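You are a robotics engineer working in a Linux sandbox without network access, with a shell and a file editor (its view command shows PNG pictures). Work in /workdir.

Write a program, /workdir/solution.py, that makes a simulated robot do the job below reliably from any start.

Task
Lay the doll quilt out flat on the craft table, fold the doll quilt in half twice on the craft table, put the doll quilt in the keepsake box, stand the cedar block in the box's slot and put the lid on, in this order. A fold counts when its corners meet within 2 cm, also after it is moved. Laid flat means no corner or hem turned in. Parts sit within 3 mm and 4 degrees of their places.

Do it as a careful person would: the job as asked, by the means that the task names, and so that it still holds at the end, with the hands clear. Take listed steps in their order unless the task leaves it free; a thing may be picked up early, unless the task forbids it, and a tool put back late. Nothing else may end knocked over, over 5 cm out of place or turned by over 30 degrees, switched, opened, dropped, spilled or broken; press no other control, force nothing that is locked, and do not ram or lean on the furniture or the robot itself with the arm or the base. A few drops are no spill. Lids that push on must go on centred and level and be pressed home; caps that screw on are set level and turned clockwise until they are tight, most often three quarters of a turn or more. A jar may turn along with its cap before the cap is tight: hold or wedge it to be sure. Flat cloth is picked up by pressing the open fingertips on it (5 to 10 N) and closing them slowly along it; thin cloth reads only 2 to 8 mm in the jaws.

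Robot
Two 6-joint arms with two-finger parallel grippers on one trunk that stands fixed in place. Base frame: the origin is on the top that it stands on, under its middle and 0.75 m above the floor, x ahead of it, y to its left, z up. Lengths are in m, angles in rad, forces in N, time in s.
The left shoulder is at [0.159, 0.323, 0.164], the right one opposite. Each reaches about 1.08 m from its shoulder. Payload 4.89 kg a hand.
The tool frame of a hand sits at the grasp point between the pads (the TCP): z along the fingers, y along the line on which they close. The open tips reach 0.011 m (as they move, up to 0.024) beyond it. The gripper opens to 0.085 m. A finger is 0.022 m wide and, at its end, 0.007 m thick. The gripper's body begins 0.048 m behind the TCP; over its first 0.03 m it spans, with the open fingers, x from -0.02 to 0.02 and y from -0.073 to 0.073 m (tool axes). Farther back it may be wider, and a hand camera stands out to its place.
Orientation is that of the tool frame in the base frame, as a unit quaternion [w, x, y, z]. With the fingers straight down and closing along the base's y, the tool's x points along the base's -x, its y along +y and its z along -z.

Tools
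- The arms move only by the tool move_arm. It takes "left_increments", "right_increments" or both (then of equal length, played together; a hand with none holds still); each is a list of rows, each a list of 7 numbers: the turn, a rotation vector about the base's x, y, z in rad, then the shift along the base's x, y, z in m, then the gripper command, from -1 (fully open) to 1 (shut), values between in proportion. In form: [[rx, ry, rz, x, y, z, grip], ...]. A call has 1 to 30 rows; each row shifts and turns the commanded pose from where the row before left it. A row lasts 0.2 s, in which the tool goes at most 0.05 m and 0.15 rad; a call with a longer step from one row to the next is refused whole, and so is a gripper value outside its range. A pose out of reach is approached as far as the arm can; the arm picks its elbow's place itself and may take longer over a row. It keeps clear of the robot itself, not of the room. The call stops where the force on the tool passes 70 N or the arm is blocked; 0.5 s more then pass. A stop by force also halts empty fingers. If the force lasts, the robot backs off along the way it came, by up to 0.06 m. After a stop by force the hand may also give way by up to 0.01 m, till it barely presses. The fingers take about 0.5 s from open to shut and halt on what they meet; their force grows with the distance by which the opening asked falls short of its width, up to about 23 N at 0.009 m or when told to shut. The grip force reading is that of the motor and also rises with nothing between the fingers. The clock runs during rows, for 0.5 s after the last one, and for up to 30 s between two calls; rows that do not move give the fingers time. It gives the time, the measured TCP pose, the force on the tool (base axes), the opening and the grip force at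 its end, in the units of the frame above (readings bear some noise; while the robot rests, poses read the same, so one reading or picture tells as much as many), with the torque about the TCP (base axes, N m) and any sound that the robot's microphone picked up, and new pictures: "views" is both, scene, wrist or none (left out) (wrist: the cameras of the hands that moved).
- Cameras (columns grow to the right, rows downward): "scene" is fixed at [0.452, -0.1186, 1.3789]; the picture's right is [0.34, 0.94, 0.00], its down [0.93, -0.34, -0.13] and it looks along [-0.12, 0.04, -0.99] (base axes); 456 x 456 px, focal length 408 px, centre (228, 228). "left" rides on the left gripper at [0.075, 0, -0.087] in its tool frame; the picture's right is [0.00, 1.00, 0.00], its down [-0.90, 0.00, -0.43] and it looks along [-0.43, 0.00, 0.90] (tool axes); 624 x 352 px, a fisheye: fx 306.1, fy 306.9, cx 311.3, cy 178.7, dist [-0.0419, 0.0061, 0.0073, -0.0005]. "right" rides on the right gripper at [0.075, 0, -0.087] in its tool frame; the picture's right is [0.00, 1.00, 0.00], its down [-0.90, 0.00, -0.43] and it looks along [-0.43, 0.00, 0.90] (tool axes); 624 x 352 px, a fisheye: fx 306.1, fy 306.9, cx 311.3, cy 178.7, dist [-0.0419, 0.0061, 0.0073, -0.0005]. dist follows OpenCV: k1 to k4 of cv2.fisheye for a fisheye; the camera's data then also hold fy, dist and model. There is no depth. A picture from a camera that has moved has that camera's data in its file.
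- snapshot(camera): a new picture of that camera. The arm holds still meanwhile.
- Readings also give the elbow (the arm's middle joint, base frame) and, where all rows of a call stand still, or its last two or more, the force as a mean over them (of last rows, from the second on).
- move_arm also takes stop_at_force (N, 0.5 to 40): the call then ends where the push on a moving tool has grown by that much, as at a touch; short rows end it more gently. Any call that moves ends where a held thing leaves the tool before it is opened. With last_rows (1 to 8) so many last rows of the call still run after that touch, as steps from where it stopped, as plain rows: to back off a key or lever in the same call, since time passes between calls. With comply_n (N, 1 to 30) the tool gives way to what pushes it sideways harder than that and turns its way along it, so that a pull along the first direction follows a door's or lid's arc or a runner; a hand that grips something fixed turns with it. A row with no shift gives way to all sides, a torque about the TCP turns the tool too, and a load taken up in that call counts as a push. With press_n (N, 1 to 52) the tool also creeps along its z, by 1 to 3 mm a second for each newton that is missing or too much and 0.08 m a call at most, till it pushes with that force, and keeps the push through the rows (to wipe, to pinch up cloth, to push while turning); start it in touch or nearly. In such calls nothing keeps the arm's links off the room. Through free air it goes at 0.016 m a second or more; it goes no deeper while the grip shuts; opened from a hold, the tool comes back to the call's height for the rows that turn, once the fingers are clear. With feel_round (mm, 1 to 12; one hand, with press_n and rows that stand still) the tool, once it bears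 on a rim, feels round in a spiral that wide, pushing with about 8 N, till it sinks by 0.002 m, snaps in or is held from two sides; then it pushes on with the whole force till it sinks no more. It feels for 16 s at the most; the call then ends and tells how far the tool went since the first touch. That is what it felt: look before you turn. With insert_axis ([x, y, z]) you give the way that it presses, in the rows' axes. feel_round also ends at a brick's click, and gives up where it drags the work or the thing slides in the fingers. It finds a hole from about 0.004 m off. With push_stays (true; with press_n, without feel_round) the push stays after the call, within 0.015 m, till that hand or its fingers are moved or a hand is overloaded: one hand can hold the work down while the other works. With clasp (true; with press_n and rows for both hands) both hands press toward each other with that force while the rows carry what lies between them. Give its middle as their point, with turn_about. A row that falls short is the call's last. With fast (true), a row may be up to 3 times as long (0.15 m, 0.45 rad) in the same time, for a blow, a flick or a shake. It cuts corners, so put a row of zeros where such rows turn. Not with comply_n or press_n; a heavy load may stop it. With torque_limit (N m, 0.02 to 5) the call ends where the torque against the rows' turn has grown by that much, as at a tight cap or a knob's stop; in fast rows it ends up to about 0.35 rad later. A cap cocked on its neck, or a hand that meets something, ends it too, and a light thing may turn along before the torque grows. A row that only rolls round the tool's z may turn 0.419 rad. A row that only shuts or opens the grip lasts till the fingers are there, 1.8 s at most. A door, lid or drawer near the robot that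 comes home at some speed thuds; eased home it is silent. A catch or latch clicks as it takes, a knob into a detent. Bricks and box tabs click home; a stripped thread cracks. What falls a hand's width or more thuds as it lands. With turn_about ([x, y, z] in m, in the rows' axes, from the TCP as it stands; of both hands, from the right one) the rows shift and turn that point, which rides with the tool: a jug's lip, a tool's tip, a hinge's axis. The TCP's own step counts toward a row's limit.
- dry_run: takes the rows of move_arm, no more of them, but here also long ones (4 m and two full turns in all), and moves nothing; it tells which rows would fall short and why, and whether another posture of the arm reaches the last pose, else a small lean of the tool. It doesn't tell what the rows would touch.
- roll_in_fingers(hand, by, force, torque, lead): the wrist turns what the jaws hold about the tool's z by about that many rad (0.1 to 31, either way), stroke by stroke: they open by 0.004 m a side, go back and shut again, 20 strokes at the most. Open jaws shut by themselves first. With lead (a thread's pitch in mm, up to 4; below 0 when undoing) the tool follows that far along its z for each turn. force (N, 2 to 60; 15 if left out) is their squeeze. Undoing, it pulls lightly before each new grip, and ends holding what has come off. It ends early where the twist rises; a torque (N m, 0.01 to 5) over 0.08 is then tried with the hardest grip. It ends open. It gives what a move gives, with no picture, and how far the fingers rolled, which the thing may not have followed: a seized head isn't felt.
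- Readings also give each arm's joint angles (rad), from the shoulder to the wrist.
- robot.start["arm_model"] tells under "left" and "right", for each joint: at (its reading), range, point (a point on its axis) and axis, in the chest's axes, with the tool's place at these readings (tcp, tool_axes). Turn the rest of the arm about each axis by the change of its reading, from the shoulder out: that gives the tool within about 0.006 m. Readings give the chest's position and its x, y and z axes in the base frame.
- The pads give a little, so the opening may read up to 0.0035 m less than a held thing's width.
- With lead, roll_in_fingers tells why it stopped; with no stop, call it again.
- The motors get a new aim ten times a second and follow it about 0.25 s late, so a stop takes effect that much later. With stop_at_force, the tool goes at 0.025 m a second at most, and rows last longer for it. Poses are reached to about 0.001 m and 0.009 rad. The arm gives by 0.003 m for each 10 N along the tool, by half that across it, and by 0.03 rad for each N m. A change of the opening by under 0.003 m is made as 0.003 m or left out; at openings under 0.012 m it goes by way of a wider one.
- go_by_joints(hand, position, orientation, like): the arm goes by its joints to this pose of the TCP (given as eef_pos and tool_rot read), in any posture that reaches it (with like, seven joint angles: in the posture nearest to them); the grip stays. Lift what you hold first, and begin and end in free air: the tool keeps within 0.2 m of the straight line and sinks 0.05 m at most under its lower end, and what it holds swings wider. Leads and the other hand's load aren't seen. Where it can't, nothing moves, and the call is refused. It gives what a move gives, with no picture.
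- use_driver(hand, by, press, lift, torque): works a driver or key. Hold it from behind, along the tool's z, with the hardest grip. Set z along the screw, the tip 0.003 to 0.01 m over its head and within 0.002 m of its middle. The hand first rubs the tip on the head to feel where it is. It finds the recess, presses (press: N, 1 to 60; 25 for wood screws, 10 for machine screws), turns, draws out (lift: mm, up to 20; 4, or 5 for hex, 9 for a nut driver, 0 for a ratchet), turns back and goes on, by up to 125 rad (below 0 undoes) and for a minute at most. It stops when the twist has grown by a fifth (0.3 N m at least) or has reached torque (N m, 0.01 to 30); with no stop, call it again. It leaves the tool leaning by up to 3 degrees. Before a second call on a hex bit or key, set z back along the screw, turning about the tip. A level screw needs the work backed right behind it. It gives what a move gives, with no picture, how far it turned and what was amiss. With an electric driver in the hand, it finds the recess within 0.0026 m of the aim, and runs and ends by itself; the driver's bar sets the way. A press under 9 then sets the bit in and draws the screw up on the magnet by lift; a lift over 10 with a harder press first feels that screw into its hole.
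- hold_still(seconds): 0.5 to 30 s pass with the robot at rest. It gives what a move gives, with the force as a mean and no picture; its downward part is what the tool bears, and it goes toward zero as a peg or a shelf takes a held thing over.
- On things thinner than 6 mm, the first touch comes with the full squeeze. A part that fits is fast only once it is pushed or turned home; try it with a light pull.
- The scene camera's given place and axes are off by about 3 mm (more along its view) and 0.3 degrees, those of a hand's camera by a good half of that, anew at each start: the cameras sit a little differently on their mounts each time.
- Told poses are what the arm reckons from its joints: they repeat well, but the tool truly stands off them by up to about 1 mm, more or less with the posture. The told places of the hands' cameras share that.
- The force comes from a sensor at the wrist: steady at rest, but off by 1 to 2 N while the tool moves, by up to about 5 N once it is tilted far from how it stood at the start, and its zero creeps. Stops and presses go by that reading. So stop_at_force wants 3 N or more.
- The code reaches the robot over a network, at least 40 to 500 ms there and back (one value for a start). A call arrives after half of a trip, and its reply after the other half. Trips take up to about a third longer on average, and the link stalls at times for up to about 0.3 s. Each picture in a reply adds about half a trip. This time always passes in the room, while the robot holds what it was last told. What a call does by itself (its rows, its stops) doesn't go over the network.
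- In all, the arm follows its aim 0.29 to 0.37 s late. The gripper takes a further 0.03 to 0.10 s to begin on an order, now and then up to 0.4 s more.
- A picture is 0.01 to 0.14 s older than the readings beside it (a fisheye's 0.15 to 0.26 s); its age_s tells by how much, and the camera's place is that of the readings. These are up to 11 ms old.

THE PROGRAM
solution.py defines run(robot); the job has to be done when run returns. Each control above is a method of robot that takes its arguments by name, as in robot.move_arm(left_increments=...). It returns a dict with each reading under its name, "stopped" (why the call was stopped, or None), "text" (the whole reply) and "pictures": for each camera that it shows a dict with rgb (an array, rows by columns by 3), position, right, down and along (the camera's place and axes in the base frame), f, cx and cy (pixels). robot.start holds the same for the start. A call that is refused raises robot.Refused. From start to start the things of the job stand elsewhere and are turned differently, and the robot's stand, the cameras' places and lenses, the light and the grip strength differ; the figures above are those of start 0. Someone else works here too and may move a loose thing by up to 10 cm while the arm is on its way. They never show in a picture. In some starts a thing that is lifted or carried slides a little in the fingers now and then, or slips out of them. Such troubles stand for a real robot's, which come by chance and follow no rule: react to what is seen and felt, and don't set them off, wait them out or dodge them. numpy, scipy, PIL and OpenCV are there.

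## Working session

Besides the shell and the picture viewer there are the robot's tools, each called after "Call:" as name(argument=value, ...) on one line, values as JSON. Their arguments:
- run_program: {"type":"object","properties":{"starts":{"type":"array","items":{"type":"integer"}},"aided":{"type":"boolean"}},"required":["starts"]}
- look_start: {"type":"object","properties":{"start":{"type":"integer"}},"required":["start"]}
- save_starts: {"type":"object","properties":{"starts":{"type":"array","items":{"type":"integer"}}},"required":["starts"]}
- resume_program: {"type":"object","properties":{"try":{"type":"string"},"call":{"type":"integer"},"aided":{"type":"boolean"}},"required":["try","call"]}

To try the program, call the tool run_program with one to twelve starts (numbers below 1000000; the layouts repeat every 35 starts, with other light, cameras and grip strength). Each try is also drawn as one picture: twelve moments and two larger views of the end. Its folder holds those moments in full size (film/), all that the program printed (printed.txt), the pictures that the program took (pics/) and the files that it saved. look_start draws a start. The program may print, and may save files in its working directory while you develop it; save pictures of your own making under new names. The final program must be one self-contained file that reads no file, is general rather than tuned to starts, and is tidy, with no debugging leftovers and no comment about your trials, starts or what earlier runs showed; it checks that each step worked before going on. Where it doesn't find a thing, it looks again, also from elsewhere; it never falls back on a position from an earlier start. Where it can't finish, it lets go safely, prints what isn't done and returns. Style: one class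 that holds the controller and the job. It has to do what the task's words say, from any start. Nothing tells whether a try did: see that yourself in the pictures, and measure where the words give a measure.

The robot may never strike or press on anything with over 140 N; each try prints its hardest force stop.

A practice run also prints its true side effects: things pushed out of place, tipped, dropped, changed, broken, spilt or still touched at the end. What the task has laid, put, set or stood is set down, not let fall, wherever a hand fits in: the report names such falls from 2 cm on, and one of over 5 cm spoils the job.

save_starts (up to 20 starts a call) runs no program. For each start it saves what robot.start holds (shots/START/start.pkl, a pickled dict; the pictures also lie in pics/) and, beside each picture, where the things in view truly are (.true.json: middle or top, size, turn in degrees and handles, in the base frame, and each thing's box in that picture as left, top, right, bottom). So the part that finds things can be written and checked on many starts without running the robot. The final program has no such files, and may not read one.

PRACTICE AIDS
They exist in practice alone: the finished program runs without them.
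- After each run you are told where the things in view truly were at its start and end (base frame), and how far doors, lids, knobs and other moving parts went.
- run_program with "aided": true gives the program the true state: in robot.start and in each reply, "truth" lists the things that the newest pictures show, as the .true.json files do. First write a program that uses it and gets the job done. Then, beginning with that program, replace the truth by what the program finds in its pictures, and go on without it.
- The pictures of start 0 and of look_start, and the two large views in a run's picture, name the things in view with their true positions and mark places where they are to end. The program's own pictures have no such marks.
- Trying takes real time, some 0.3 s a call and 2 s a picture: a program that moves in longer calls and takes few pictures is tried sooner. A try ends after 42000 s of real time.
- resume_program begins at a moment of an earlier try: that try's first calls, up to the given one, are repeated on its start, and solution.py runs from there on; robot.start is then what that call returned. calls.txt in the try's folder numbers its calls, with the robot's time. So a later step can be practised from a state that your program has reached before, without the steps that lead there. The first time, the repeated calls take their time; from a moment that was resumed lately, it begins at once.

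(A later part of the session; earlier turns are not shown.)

View /workdir/viz/a.png

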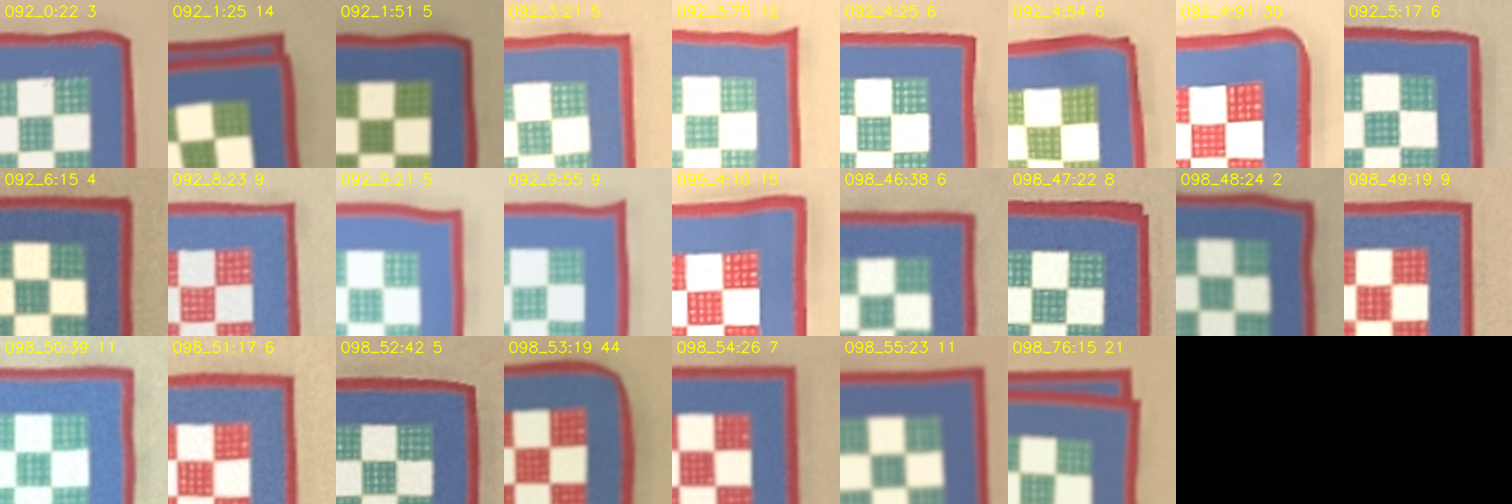

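```bash
cd /workdir && wc -l src/*.py && cat src/10_head.py src/20_motion.py src/30_cameras.py
```

```text
   91 src/10_head.py
  105 src/20_motion.py
   54 src/30_cameras.py
  194 src/40_find_rigid.py
  262 src/45_find_quilt.py
  339 src/50_quilt_steps.py
  175 src/60_rigid_steps.py
   91 src/70_job.py
 1311 total
"""Flatten the doll quilt, fold it twice, box it, stand the cedar block in the slot, put the lid on.

Lengths are in metres and angles in degrees, in the base frame. The pose of a hand is
[x, y, z, spin, lean_x, lean_y]: the fingers point down and close across the bearing `spin`,
and the hand's body then leans toward the vector `lean` by that vector's length.
The place of a thing is [x, y, yaw].
"""
from types import SimpleNamespace

import cv2
import numpy as np
from scipy.ndimage import binary_fill_holes, map_coordinates
from scipy.optimize import least_squares
from scipy.sparse.csgraph import shortest_path
from scipy.spatial.transform import Rotation

HANDS = ("left", "right")
SIDE = {"left": 1, "right": -1}
ARM_BASE = np.array([0.06, 0.42])            # the left arm's; the right one's is mirrored
CAMERA_MOUNT = np.array([0.075, 0.0, -0.087])
OPEN = 0.085

QUILT = 0.37                                 # side of the square quilt
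BORDER = 0.025                               # width of its blue border with the red binding
CORNER_HOLD = 0.022                          # how far from a corner the hem is taken
GRIP_SPREAD = 0.14                           # between the hands on the folded quilt
OVERHANG = 0.035                             # how far its end is slid over the table's edge
BOX_HALF = np.array([0.133, 0.153])          # half sides of the box and of its lid
RIM_Z = 0.064
FLOOR_Z = 0.006
LID_Z = 0.014                                # top face of the lid while it lies on the table
LID_RISE = 0.056                             # from there to its seat on the box
KNOB = 0.031                                 # height of the knob
SLOT_OFFSET = 0.1215                         # from the box's middle, along its long side
SLOT_Z = 0.024
BLOCK = np.array([0.05, 0.018, 0.044])

# How the table is shared out while the quilt is worked on.
WORK = np.array([0.455, 0.05])
FOLDED = np.array([0.44, 0.025])
BOX_ASIDE = np.array([0.52, -0.315, 0.0])
LID_ASIDE = np.array([0.33, 0.55])
HANDOVER = np.array([0.46, 0.08])


def unit(angle):
    return np.stack([np.cos(np.radians(angle)), np.sin(np.radians(angle))], -1)


def bearing(vector):
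    return np.degrees(np.arctan2(vector[..., 1], vector[..., 0]))


def wrap(angle, period=360.0):
    return (angle + period / 2) % period - period / 2


def length(vector):
    return np.linalg.norm(vector, axis=-1)


def placed(place, points):
    """Points given in a thing's own axes, in the base frame."""
    return place[:2] + np.asarray(points) @ np.array([unit(place[2]), unit(place[2] + 90)])


def gap(place, points):
    """How far points lie outside the outline of the box or the lid at this place."""
    offset = np.asarray(points)[..., :2] - place[:2]
    return np.max(np.abs(placed(np.array([0, 0, -place[2]]), offset)) - BOX_HALF, -1)


def attitude(spin, lean_x=0.0, lean_y=0.0):
    """The tool's axes as the columns of a matrix."""
    lean = Rotation.from_rotvec([-lean_y, lean_x, 0.0], degrees=True)
    return (lean * Rotation.from_euler("ZY", [spin, 180], degrees=True)).as_matrix()


class Job:
    """The controller and the job. A step that fails its check raises RuntimeError."""

    def __init__(self, robot):
        self.robot = robot
        self.state = robot.hold_still(seconds=0.5)
        self.jaw = {hand: OPEN for hand in HANDS}
        self.tint = {}
        self.random = np.random.default_rng(0)
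        self.box = np.array([0.48, -0.25])       # where to look first; yaws are added once they are seen
        self.lid = np.array([0.42, 0.4])
        self.home = self.edge = None
        self.folded = False
    # ------------------------------------------------------------------ motion

    def pose(self, hand):
        w, x, y, z = self.state[hand + "_tool_rot"]
        axes = Rotation.from_quat([x, y, z, w]).as_matrix()
        lean = unit(bearing(-axes[:2, 2])) * np.degrees(np.arccos(np.clip(-axes[2, 2], -1, 1)))
        spin = bearing((attitude(0, *lean).T @ axes)[:2, 0] * [1, -1])
        joints = np.degrees(self.state[hand + "_joint angles"])
        wound = SIDE[hand] * (joints[6] - joints[0])
        return np.array([*self.state[hand + "_eef_pos"], wound + wrap(spin - wound), *lean])

    def opening(self, hand):
        return self.state[hand + "_opening"]

    @staticmethod
    def heading(hand, point):
        """The spin at which the wrist is in the middle of its range over this point."""
        offset = np.asarray(point)[..., :2] - ARM_BASE * [1, SIDE[hand]]
        return bearing(offset) + SIDE[hand] * np.degrees(np.arcsin(0.133 / np.maximum(length(offset), 0.2)))

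    def spin_for(self, hand, point, spin, period=360.0):
        middle = self.heading(hand, point)
        return middle + np.clip(wrap(spin - middle, period), -165, 165)

    @staticmethod
    def overhang(width):
        """How far the fingertips reach beyond the tool point at this opening."""
        return np.sqrt(0.057 ** 2 - (width / 2 - 0.006) ** 2) - 0.033

    def tip_at(self, point, z, spin, lean=(0, 0), width=0.0, finger=None):
        """The pose with the fingertips, or the one on the side `finger`, at this point."""
        axes = attitude(spin, *lean)
        position = np.array([*point, z]) - axes[:, 2] * self.overhang(width)
        if finger is not None:
            position -= np.sign(axes[:2, 1] @ finger) * axes[:, 1] * width / 2
        return np.array([*position, spin, *lean])

    @staticmethod
    def row(start, end, width):
        turn = Rotation.from_matrix(attitude(*end[3:]) @ attitude(*start[3:]).T).as_rotvec()
        grip = float(np.clip(1 - 2 * width / OPEN, -1, 1))
        return [*turn.tolist(), *(end - start)[:3].tolist(), grip]

    def play(self, steps, **options):
        """Runs, for each hand, a list of (pose, opening) that begins where the hand is aimed.

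        Tells whether all rows ran.
        """
        rows = {hand: [self.row(a[0], *b) for a, b in zip(s, s[1:])] for hand, s in steps.items()}
        for hand, s in steps.items():
            self.jaw[hand] = s[-1][1]
        for first in range(0, len(next(iter(rows.values()))), 30):
            part = {hand + "_increments": r[first:first + 30] for hand, r in rows.items()}
            self.state = self.robot.move_arm(**part, **options)
            if self.state["stopped"]:
                return False
        return True

    def try_move(self, paths, speed=0.2, jaw=None, wait=0, **options):
        """Takes the hands in step through their poses and tells whether they got there."""
        paths = {hand: np.vstack([self.pose(hand), path]) for hand, path in paths.items()}
        legs = np.abs(np.diff(list(paths.values()), axis=1))
        turn = legs[..., 3] + length(legs[..., 4:])
        counts = np.ceil(np.maximum(length(legs[..., :3]) / (0.2 * speed), turn / 8).max(0) + 1e-6)
        steps = {}
        for hand, path in paths.items():
            poses = [path[0]]
            for start, end, count in zip(path, path[1:], counts):
                poses += list(np.linspace(start, end, int(count) + 1)[1:])
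            width = self.jaw[hand] if jaw is None else jaw
            steps[hand] = [(pose, width) for pose in poses + poses[-1:] * wait]
        return self.play(steps, **options) and all(
            length(self.pose(hand)[:3] - path[-1, :3]) < 0.012 for hand, path in paths.items())

    def move(self, paths, **options):
        if not self.try_move(paths, **options):
            raise RuntimeError(self.state["stopped"] or "a hand did not reach its pose")

    def shifted(self, hand, x=0.0, y=0.0, z=0.0):
        return self.pose(hand) + [x, y, z, 0, 0, 0]

    def travel(self, goals, height=0.16, **options):
        """Goes up, over and down to the goals."""
        paths = {}
        for hand, goal in goals.items():
            start, goal = self.pose(hand), np.asarray(goal, float)
            paths[hand] = [np.maximum(pose, [-1, -1, height, -999, -99, -99]) for pose in (start, goal)] + [goal]
        self.move(paths, **options)

    def park(self, *hands):
        goals = {hand: np.array([0.45, 0.56 * SIDE[hand], 0.3, 0, 0, 0]) for hand in hands}
        goals = {hand: goal for hand, goal in goals.items() if length((goal - self.pose(hand))[:3]) > 0.01}
        if goals:
            self.travel(goals, height=0.2)

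    def grip(self, hands, width, rows=4):
        self.play({hand: [(self.pose(hand), width)] * (rows + 1) for hand in hands})

    def touch(self, hand, depth, force=4.0):
        """Lowers the hand till it meets something, and tells whether it did."""
        self.try_move({hand: self.shifted(hand, z=-depth)}, stop_at_force=force)
        return bool(self.state["stopped"])

    def wrench(self, hand):
        return np.array([self.state[hand + "_wrist_force"], self.state[hand + "_torque"]])
    # ------------------------------------------------------------------ cameras

    @staticmethod
    def project(picture, points):
        offset = points - picture["position"]
        x, y, z = (offset @ picture[axis] for axis in ("right", "down", "along"))
        radius = np.hypot(x, y) + 1e-12
        angle = np.minimum(np.arctan2(radius, z), 1.5)
        scale = angle * np.polyval([*picture["dist"][::-1], 1], angle ** 2) / radius
        return np.stack([picture["cx"] + picture["f"] * x * scale,
                         picture["cy"] + picture["fy"] * y * scale], -1) - 0.5

    def sample(self, picture, points, z):
        """(redness, blueness, brightness) against the table's at points of a level plane; 0 if unseen."""
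        points = np.concatenate([points, np.full(points.shape[:-1] + (1,), z)], -1)
        pixels = self.project(picture, points).astype(np.float32).reshape(len(points), -1, 2)
        return cv2.remap(picture["colour"], pixels, None, cv2.INTER_LINEAR).reshape(points.shape)

    @staticmethod
    def grid(centre, half, step):
        offsets = [np.arange(-h, h + step / 2, step) for h in np.broadcast_to(half, 2)]
        return np.asarray(centre[:2]) + np.stack(np.meshgrid(*offsets, indexing="ij"), -1)

    def develop(self, hand, picture):
        """Adds to a picture its colours as log ratios, with the camera's tint of the table taken off."""
        for key in ("position", "right", "down", "along"):
            picture[key] = np.asarray(picture[key], float)
        log = np.log(cv2.GaussianBlur(picture["rgb"].astype(np.float32), (0, 0), 0.6) + 8)
        red, green, blue = np.moveaxis(log, -1, 0)
        picture["colour"] = np.dstack([red - green, blue - green, green])
        if hand not in self.tint:
            seen = self.sample(picture, self.grid((0.38, 0.08), (0.28, 0.52), 0.005), 0).reshape(-1, 3)
            glare = seen[:, 0] + seen[:, 2] > np.log(254)
            seen = seen[(seen[:, 0] < 0.27) & (seen[:, 1] < 0) & (seen[:, 2] > 4.2) & ~glare]
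            self.tint[hand] = np.median(seen, 0)
        picture["colour"] -= self.tint[hand]
        return picture

    def snap(self, hand):
        self.state = self.robot.hold_still(seconds=0.5)
        return self.develop(hand, dict(self.robot.snapshot(camera=hand)["pictures"][hand]))

    def look(self, hand, spot, height, spin=None):
        """A picture from straight above the spot, which then lies clear of the open fingers."""
        spin = self.spin_for(hand, spot, self.heading(hand, spot) + 90 * SIDE[hand] if spin is None else spin)
        lean = 13 * unit(spin)
        position = np.array([*spot[:2], height]) - attitude(spin, *lean) @ CAMERA_MOUNT
        self.travel({hand: [*position, spin, *lean]}, height=min(0.2, position[2]), jaw=OPEN)
        return self.snap(hand)

    @staticmethod
    def wood(colour):
        red, blue = colour[..., 0], colour[..., 1]
        return np.clip(np.minimum(red + blue, 3 * red) / 0.2, 0, 1)
```

```bash
cd /workdir && cat src/45_find_quilt.py
```

```text
    # ------------------------------------------------------------------ seeing the quilt

    def cloth_map(self, picture, centre, half, step, z=0.003):
        """A plan view of the quilt: its red binding, its blue border and all that it covers."""
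        points = self.grid(centre, half, step)
        redness, blueness, brightness = np.moveaxis(self.sample(picture, points, z), -1, 0)
        rays = np.insert(points, 2, z, -1) - picture["position"]
        clear = (rays @ picture["down"] < 0.14 * (rays @ picture["along"])) & (points[..., 0] > 0.12)
        red = np.clip(np.minimum(redness, 0.74 * (redness + blueness)) / 0.65, 0, 1) * clear
        blue = np.clip(np.minimum(blueness, 0.6 * (blueness - redness)) / 0.46, 0, 1) * clear
        tinted = np.uint8((blueness > 0.045) & clear | (red > 0.45))
        disc = np.uint8(length(self.grid((0, 0), round(0.004 / step), 1)) < 0.004 / step + 0.5)
        count, labels = cv2.connectedComponents(cv2.morphologyEx(tinted, cv2.MORPH_CLOSE, disc))
        vivid = np.bincount(labels.ravel(), (np.maximum(red, blue) > 0.6).ravel(), count + 1)[1:]
        covered = binary_fill_holes(labels == 1 + vivid.argmax()) & (vivid.max() * step ** 2 > 0.0002)
        contrast = brightness + np.maximum(redness, blueness).clip(0) + np.abs(redness) + 2 * np.abs(blueness)
        return SimpleNamespace(points=points, step=step, red=red, blue=blue, covered=covered,
                               contrast=np.minimum(contrast, 0.5))

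    @staticmethod
    def read(view, layer, points):
        """The values of one of a plan view's layers at these points."""
        index = (np.asarray(points) - view.points[0, 0]) / view.step
        return map_coordinates(np.float32(layer), np.moveaxis(index, -1, 0), order=1)

    def find_hems(self, view):
        """Points on the edge wherever a thin red binding runs beside the border, with outward bearings."""
        offsets = self.grid((0, 0), round(0.026 / view.step) * view.step, view.step)

        def band(layer, outward, inner, outer):
            inside = np.minimum(0.007 - np.abs(offsets @ unit(outward + 90)),
                                (outer - inner) / 2 - np.abs(offsets @ unit(outward) - (outer + inner) / 2))
            kernel = np.clip(inside / view.step + 0.5, 0, 1)
            return cv2.filter2D(layer, -1, kernel / kernel.sum(), borderType=cv2.BORDER_CONSTANT)

        turns = np.arange(0, 360, 7.5)
        binding = np.array([band(view.red, turn, -0.006, 0) - band(view.red, turn, 0.002, 0.008) for turn in turns])
        border = np.array([band(view.blue, turn, -0.02, -0.008) - 0.3 for turn in turns])
        scores = np.sqrt(binding.clip(0) * border.clip(0))
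        score, outward = scores.max(0), turns[scores.argmax(0)]
        ridge = np.all([score >= self.read(view, score, view.points + side * view.step * unit(outward))
                        for side in (-1, 1)], 0)
        order = np.argsort(-score[ridge])[:np.sum(score[ridge] > 0.27)]
        points, outward, chosen = view.points[ridge][order], outward[ridge][order], []
        for i, point in enumerate(points):
            if np.all(length(points[chosen] - point) > 0.006):
                chosen.append(i)
        points, outward = points[chosen], outward[chosen]
        offset = points - points[:, None]
        in_line = ((length(offset) < 0.014) & (np.abs(wrap(outward - outward[:, None])) < 20)
                   & (np.abs((offset * unit(outward)).sum(-1)) < 0.003))
        return points[in_line.sum(1) > 1], outward[in_line.sum(1) > 1]

    def find_corners(self, view, points, outward):
        """The quilt's own corners: red tips at which two hems meet."""
        normals, tips = unit(outward), []
        turn = wrap(outward - outward[:, None])
        for i, j in np.argwhere((turn > 65) & (turn < 130) & (length(points - points[:, None]) < 0.05)):
            tip = np.linalg.solve(normals[[i, j]], (normals * points).sum(1)[[i, j]])
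            arms = (tip - points[i]) @ unit(outward[i] + 90), (points[j] - tip) @ unit(outward[j] + 90)
            middle = unit(outward[i] + turn[i, j] / 2)
            binding = np.linspace(tip - 0.005 * middle, points[[i, j]] - 0.003 * normals[[i, j]], 6)
            if (0.016 < min(arms) and max(arms) < 0.04 and self.read(view, view.red, binding).min() > 0.3
                    and self.read(view, view.red, binding[-1] + 1.5 * (tip - points[[i, j]])).max() < 0.3
                    and self.read(view, view.blue, [tip - 0.021 * middle])[0] > 0.55):
                tips.append(tip)
        tips, corners = np.reshape(tips, (-1, 2)), []
        while len(tips):
            near = length(tips - tips[0]) < 0.02
            corners.append(np.median(tips[near], 0))
            tips = tips[~near]
        return np.reshape(corners, (-1, 2))

    def see_quilt(self, picture, centre, half, step):
        view = self.cloth_map(picture, centre, half, step)
        view.hem, view.outward = self.find_hems(view)
        view.corners = self.find_corners(view, view.hem, view.outward)
        return view

    def survey(self):
        """The whole quilt, seen from high above it."""
        aim = WORK
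        for other in ((0.45, 0.3), (0.45, -0.2), WORK, WORK, WORK, WORK):
            hand = "left" if aim[1] > -0.03 else "right"
            view = self.see_quilt(self.look(hand, aim, 0.63, 90 * SIDE[hand]), aim, (0.33, 0.25), 0.002)
            seen = view.points[view.covered]
            if len(seen):
                other = WORK[0], (seen[:, 1].min() + seen[:, 1].max()) / 2
                if np.abs(seen[:, 1] - aim[1]).max() < 0.22 or abs(other[1] - aim[1]) < 0.01:
                    return view
            self.park(hand)
            aim = np.array(other)
        raise RuntimeError("the quilt was not found")

    @staticmethod
    def flat_corners(view):
        """The four corners, anticlockwise, if the quilt lies open with all of its hem showing."""
        if len(view.corners) != 4:
            return None
        corners = view.corners[np.argsort(bearing(view.corners - view.corners.mean(0)))]
        for start, end, opposite in zip(corners, np.roll(corners, -1, 0), np.roll(corners, 2, 0)):
            hem = view.hem[np.abs(wrap(view.outward + 90 - bearing(end - start))) < 25]
            line = np.linspace(start, end, 32)[2:-2]
            if (abs(length(end - start) - QUILT) > 0.013 or abs(length(opposite - start) - QUILT * 2 ** 0.5) > 0.02
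                    or np.min(length(line[:, None] - hem), 1, initial=1).max() > 0.013):
                return None
        return corners

    def hem_quality(self, view):
        """For each hem point, how good a hold it is: it sticks out, with room for a finger and bare table beyond."""
        offset = view.hem - view.hem[:, None]
        along = (offset * unit(view.outward + 90)[:, None]).sum(-1)
        along *= (length(offset) < 0.022) & (np.abs(wrap(view.outward - view.outward[:, None])) < 30)
        corner = np.min(length(view.hem[:, None] - view.corners), 1, initial=1)
        room = np.minimum(np.max(along, 1, initial=0), np.max(-along, 1, initial=0)) > 0.005
        heap = binary_fill_holes(cv2.morphologyEx(np.uint8(view.covered), cv2.MORPH_CLOSE, np.ones((9, 9), np.uint8)))
        around = self.read(view, cv2.GaussianBlur(np.float32(heap), (0, 0), 0.03 / view.step), view.hem)
        beyond = self.read(view, heap, view.hem + 0.012 * unit(view.outward))
        return (0.25 * (0.45 - around) - 0.03 * (~room & (corner > 0.03)) - 0.05 * beyond
                - 1.0 * ((corner < 0.019) | (gap(self.box, view.hem) < 0.04)))

    @staticmethod
    def hem_spans(view):
        """For two hem points, the way anticlockwise along one hem from the first to the second, less its doubt."""
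        offset = view.hem - view.hem[:, None]
        way, bend = length(offset), np.abs(wrap(view.outward - view.outward[:, None]))
        ahead = unit(view.outward + 90)
        linked = ((np.minimum((offset * ahead).sum(-1), (offset * ahead[:, None]).sum(-1)) > 0.35 * way)
                  & (way < 0.1) & (bend < np.minimum(25 + 1000 * way, 85)))
        for corner in view.corners:
            along, across = ((unit(view.outward + turn) * (corner - view.hem)).sum(1) for turn in (90, 0))
            along *= np.abs(across) < 0.004 + 0.2 * np.abs(along)
            linked &= ~((along[:, None] > 0) & (way > along[:, None]) | (along < 0) & (way > -along))
        doubt = 0.5 * np.maximum(way - 0.02, 0) + 0.001 * np.maximum(bend - 25, 0)
        plain, doubted = (np.minimum(shortest_path(cost * linked), 9) for cost in (way, way + doubt))
        askew = np.maximum(*(np.abs(wrap(bearing(offset) - 90 - turn)) for turn in (view.outward, view.outward[:, None])))
        return np.where(plain < QUILT - 0.015, 2 * plain - doubted - 0.004 * np.maximum(askew - 55, 0), -9)

    def reaches(self, hand, points, spins):
        """Whether the hand can work at these points of the table."""
        own, other = (length(points - ARM_BASE * [1, side * SIDE[hand]]) for side in (1, -1))
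        return ((own > 0.3) & (own < 0.88) & (other > 0.33) & (length(points) > 0.19) & (points[..., 0] < self.edge - 0.01)
                & (np.abs(wrap(spins - self.heading(hand, points))) < 160))

    def choose_holds(self, view, luck):
        """Where to take the hem, as {hand: (point, outward bearing, spin)}, and which way to lay the quilt.

        Two points far apart on one hem are best. `luck` blurs the choice, so that it does not repeat.
        """
        quality = self.hem_quality(view) + luck * self.random.normal(size=len(view.hem))
        spans, offset = self.hem_spans(view), view.hem[:, None] - view.hem
        swing = np.abs(wrap(bearing(offset) - 90))
        options = []
        for toward, span in ((-1, spans), (1, spans.T - 0.02)):
            spins = {hand: view.outward - 90 * toward * SIDE[hand] for hand in HANDS}
            usable = {hand: quality - ~self.reaches(hand, view.hem, spins[hand]) for hand in HANDS}
            score = (span + usable["left"][:, None] + usable["right"] - 0.0003 * swing
                     - (swing > 105) - (length(offset) < 0.15))
            if score.size and score.max() > 0.08:
                options.append((score.max(), toward, dict(zip(HANDS, np.unravel_index(score.argmax(), score.shape)))))
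            for hand in HANDS:
                score = (usable[hand] + 0.005 * np.sign(SIDE[hand] * (view.hem[:, 1] - WORK[1]))
                         + 0.001 * toward * (unit(view.outward)[:, 0] - 0.2))
                if score.size and score.max() > -0.5:
                    options.append((score.max() - 0.1, toward, {hand: score.argmax()}))
        _, toward, chosen = max(options, key=lambda option: option[0], default=(0, -1, {}))
        return {hand: (view.hem[i], view.outward[i],
                       self.spin_for(hand, view.hem[i], view.outward[i] - 90 * toward * SIDE[hand]))
                for hand, i in chosen.items()}, toward

    def choose_pinch(self, view):
        """Where to pinch a quilt that offers no hem, as {hand: pose}."""
        score = cv2.GaussianBlur(view.blue + 0.3 * view.covered, (0, 0), 3) * self.random.uniform(0.8, 1, view.blue.shape)
        score *= np.abs(gap(self.box, view.points)) > 0.05
        hand = "left" if view.points[view.covered][:, 1].mean() > 0 else "right"
        score *= self.reaches(hand, view.points, self.heading(hand, view.points))
        if score.max() < 0.1:
            raise RuntimeError("the quilt is out of reach")
        point = view.points.reshape(-1, 2)[score.argmax()]
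        return {hand: [*point, 0, self.heading(hand, point) + self.random.uniform(-90, 90), 0, 0]}

    def confirm_hem(self, hand, point, outward):
        """The hem point and its outward bearing, seen anew by the hand that hovers over it."""
        view = self.see_quilt(self.snap(hand), point, 0.06, 0.001)
        for corner in view.corners:
            if length(corner - point) < 0.035:
                point = corner + CORNER_HOLD * unit(bearing(point - corner))
        off = length(view.hem - point) + 0.0005 * np.maximum(np.abs(wrap(view.outward - outward)) - 25, 0)
        if np.min(off, initial=1) > 0.035:
            raise RuntimeError("the hem is not where it was seen")
        nearest = view.hem[off.argmin()]
        near = (length(view.hem - nearest) < 0.014) & (np.abs(wrap(view.outward - view.outward[off.argmin()])) < 30)
        outward = bearing(unit(view.outward[near]).mean(0))
        point = nearest + unit(outward + 90) * np.clip((point - nearest) @ unit(outward + 90), -0.005, 0.005)
        return point + unit(outward) * np.median((view.hem[near] - point) @ unit(outward)), outward

    def fit_sides(self, view, layer, corners):
        """Moves the sides of a four-sided figure to where the layer falls off outward; gives the new corners."""
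        along, across = np.linspace(0.08, 0.92, 40), np.arange(-0.014, 0.014, 0.0005)
        lines = []
        for start, end in zip(corners, np.roll(corners, -1, 0)):
            outward = unit(bearing(end - start) - 90)
            points = (start + along[:, None] * (end - start))[:, None] + across[:, None] * outward
            found = across[cv2.GaussianBlur(np.diff(self.read(view, layer, points)), (13, 1), 2.5).argmin(1)]
            first, last = least_squares(lambda p: np.interp(along, (0, 1), p) - found, [np.median(found)] * 2,
                                        loss="cauchy", f_scale=0.001).x
            lines.append(np.cross([*start + first * outward, 1], [*end + last * outward, 1]))
        crossings = np.cross(np.roll(lines, 1, 0), lines)
        return crossings[:, :2] / crossings[:, 2:]

    def measure_field(self, corners):
        """The corners of the field inside the flat quilt's border, from two views half a turn apart."""
        middle, fields = corners.mean(0), []
        for spin in (90, -90):
            view = self.cloth_map(self.look("left", middle, 0.6, spin), middle, 0.28, 0.001)
            fields.append(self.fit_sides(view, -view.blue, middle + (corners - middle) * (1 - 2 * BORDER / QUILT)))
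        self.robot.note('  fields', (fields[0] - fields[1]).ravel() * 1000, length(fields[0] - np.roll(fields[0], 1, 0)))
        return np.mean(fields, 0)

    def see_folded(self, picture, spot, level):
        """The outline of all layers of the folded quilt and the top layer's own, anticlockwise from the near right."""
        view = self.cloth_map(picture, spot, (0.235, 0.15), 0.001, level + 0.005)
        vivid = np.maximum(view.red, view.blue)
        _, labels = cv2.connectedComponents(cv2.dilate(np.uint8(vivid > 0.7), None, iterations=15))
        border = labels == np.bincount(labels.ravel(), (view.blue > 0.7).ravel()).argmax()
        border &= cv2.erode(np.uint8(vivid > 0.6), None) > 0
        if border.sum() * view.step ** 2 < 0.004:
            raise RuntimeError("the folded quilt is not where it was laid")
        middle, sides, yaw = cv2.minAreaRect(np.float32(view.points[border] * 1000))
        view.outline = cv2.boxPoints((middle, np.add(sides, 3), yaw)).astype(float) / 1000
        view.outline = view.outline[np.argsort(bearing(view.outline - view.outline.mean(0)))]
        inward = BORDER * 2 ** 0.5 * unit(bearing(view.outline[1] - view.outline[0]) + np.array([45, 135, 225, 315]))
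        view.top = self.fit_sides(view, -view.blue, view.outline + inward) - inward
        return view

    def check_fold(self, hand, spot, folds, level=0.0):
        """The folded quilt's outline, once it is seen that its corners meet.

        Layers that do not lie on one another make the outline too large, stand out from under
        the top one, or break the band of its border.
        """
        views = [self.see_folded(self.look(hand, spot, 0.36, spin), spot, level) for spin in (90, -90)]
        outline, top = np.mean([(view.outline, view.top) for view in views], 0)
        size = QUILT / np.array([folds, 2])
        excess = length(outline - np.roll(outline, -1, 0))[:2] - size
        bare = length(top - outline)[folds + 1:].max()
        band = np.vstack([np.linspace((0.016, -0.016), end, 100) for end in ((0.016, -0.15), (size[0] - 0.02, -0.016))])
        whole = min(self.read(view, view.blue, placed(np.array([*view.top[3], bearing(top[2] - top[3])]), band)).min()
                    for view in views)
        fitted = np.mean([self.fit_sides(view, view.contrast, view.outline) for view in views], 0)
        self.dev_fold(folds, outline, fitted, excess, bare, whole)
        if np.any(np.abs(excess) > 0.003 + 0.045 * size) or bare > 0.017 or whole < 0.5:
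            raise RuntimeError("the quilt's corners do not meet")
        return outline if level else fitted

    def sight_corner(self, corner, turn):
        """A corner of the folded quilt, seen anew by the left hand; its sides run at `turn` and 90 degrees less."""
        view = self.cloth_map(self.snap("left"), corner, 0.09, 0.001)
        square = np.array([(0, 0), (0, -0.05), (0.05, -0.05), (0.05, 0)])
        for _ in range(2):
            corner = self.fit_sides(view, view.contrast, placed(np.array([*corner, turn]), square))[0]
        return corner
```

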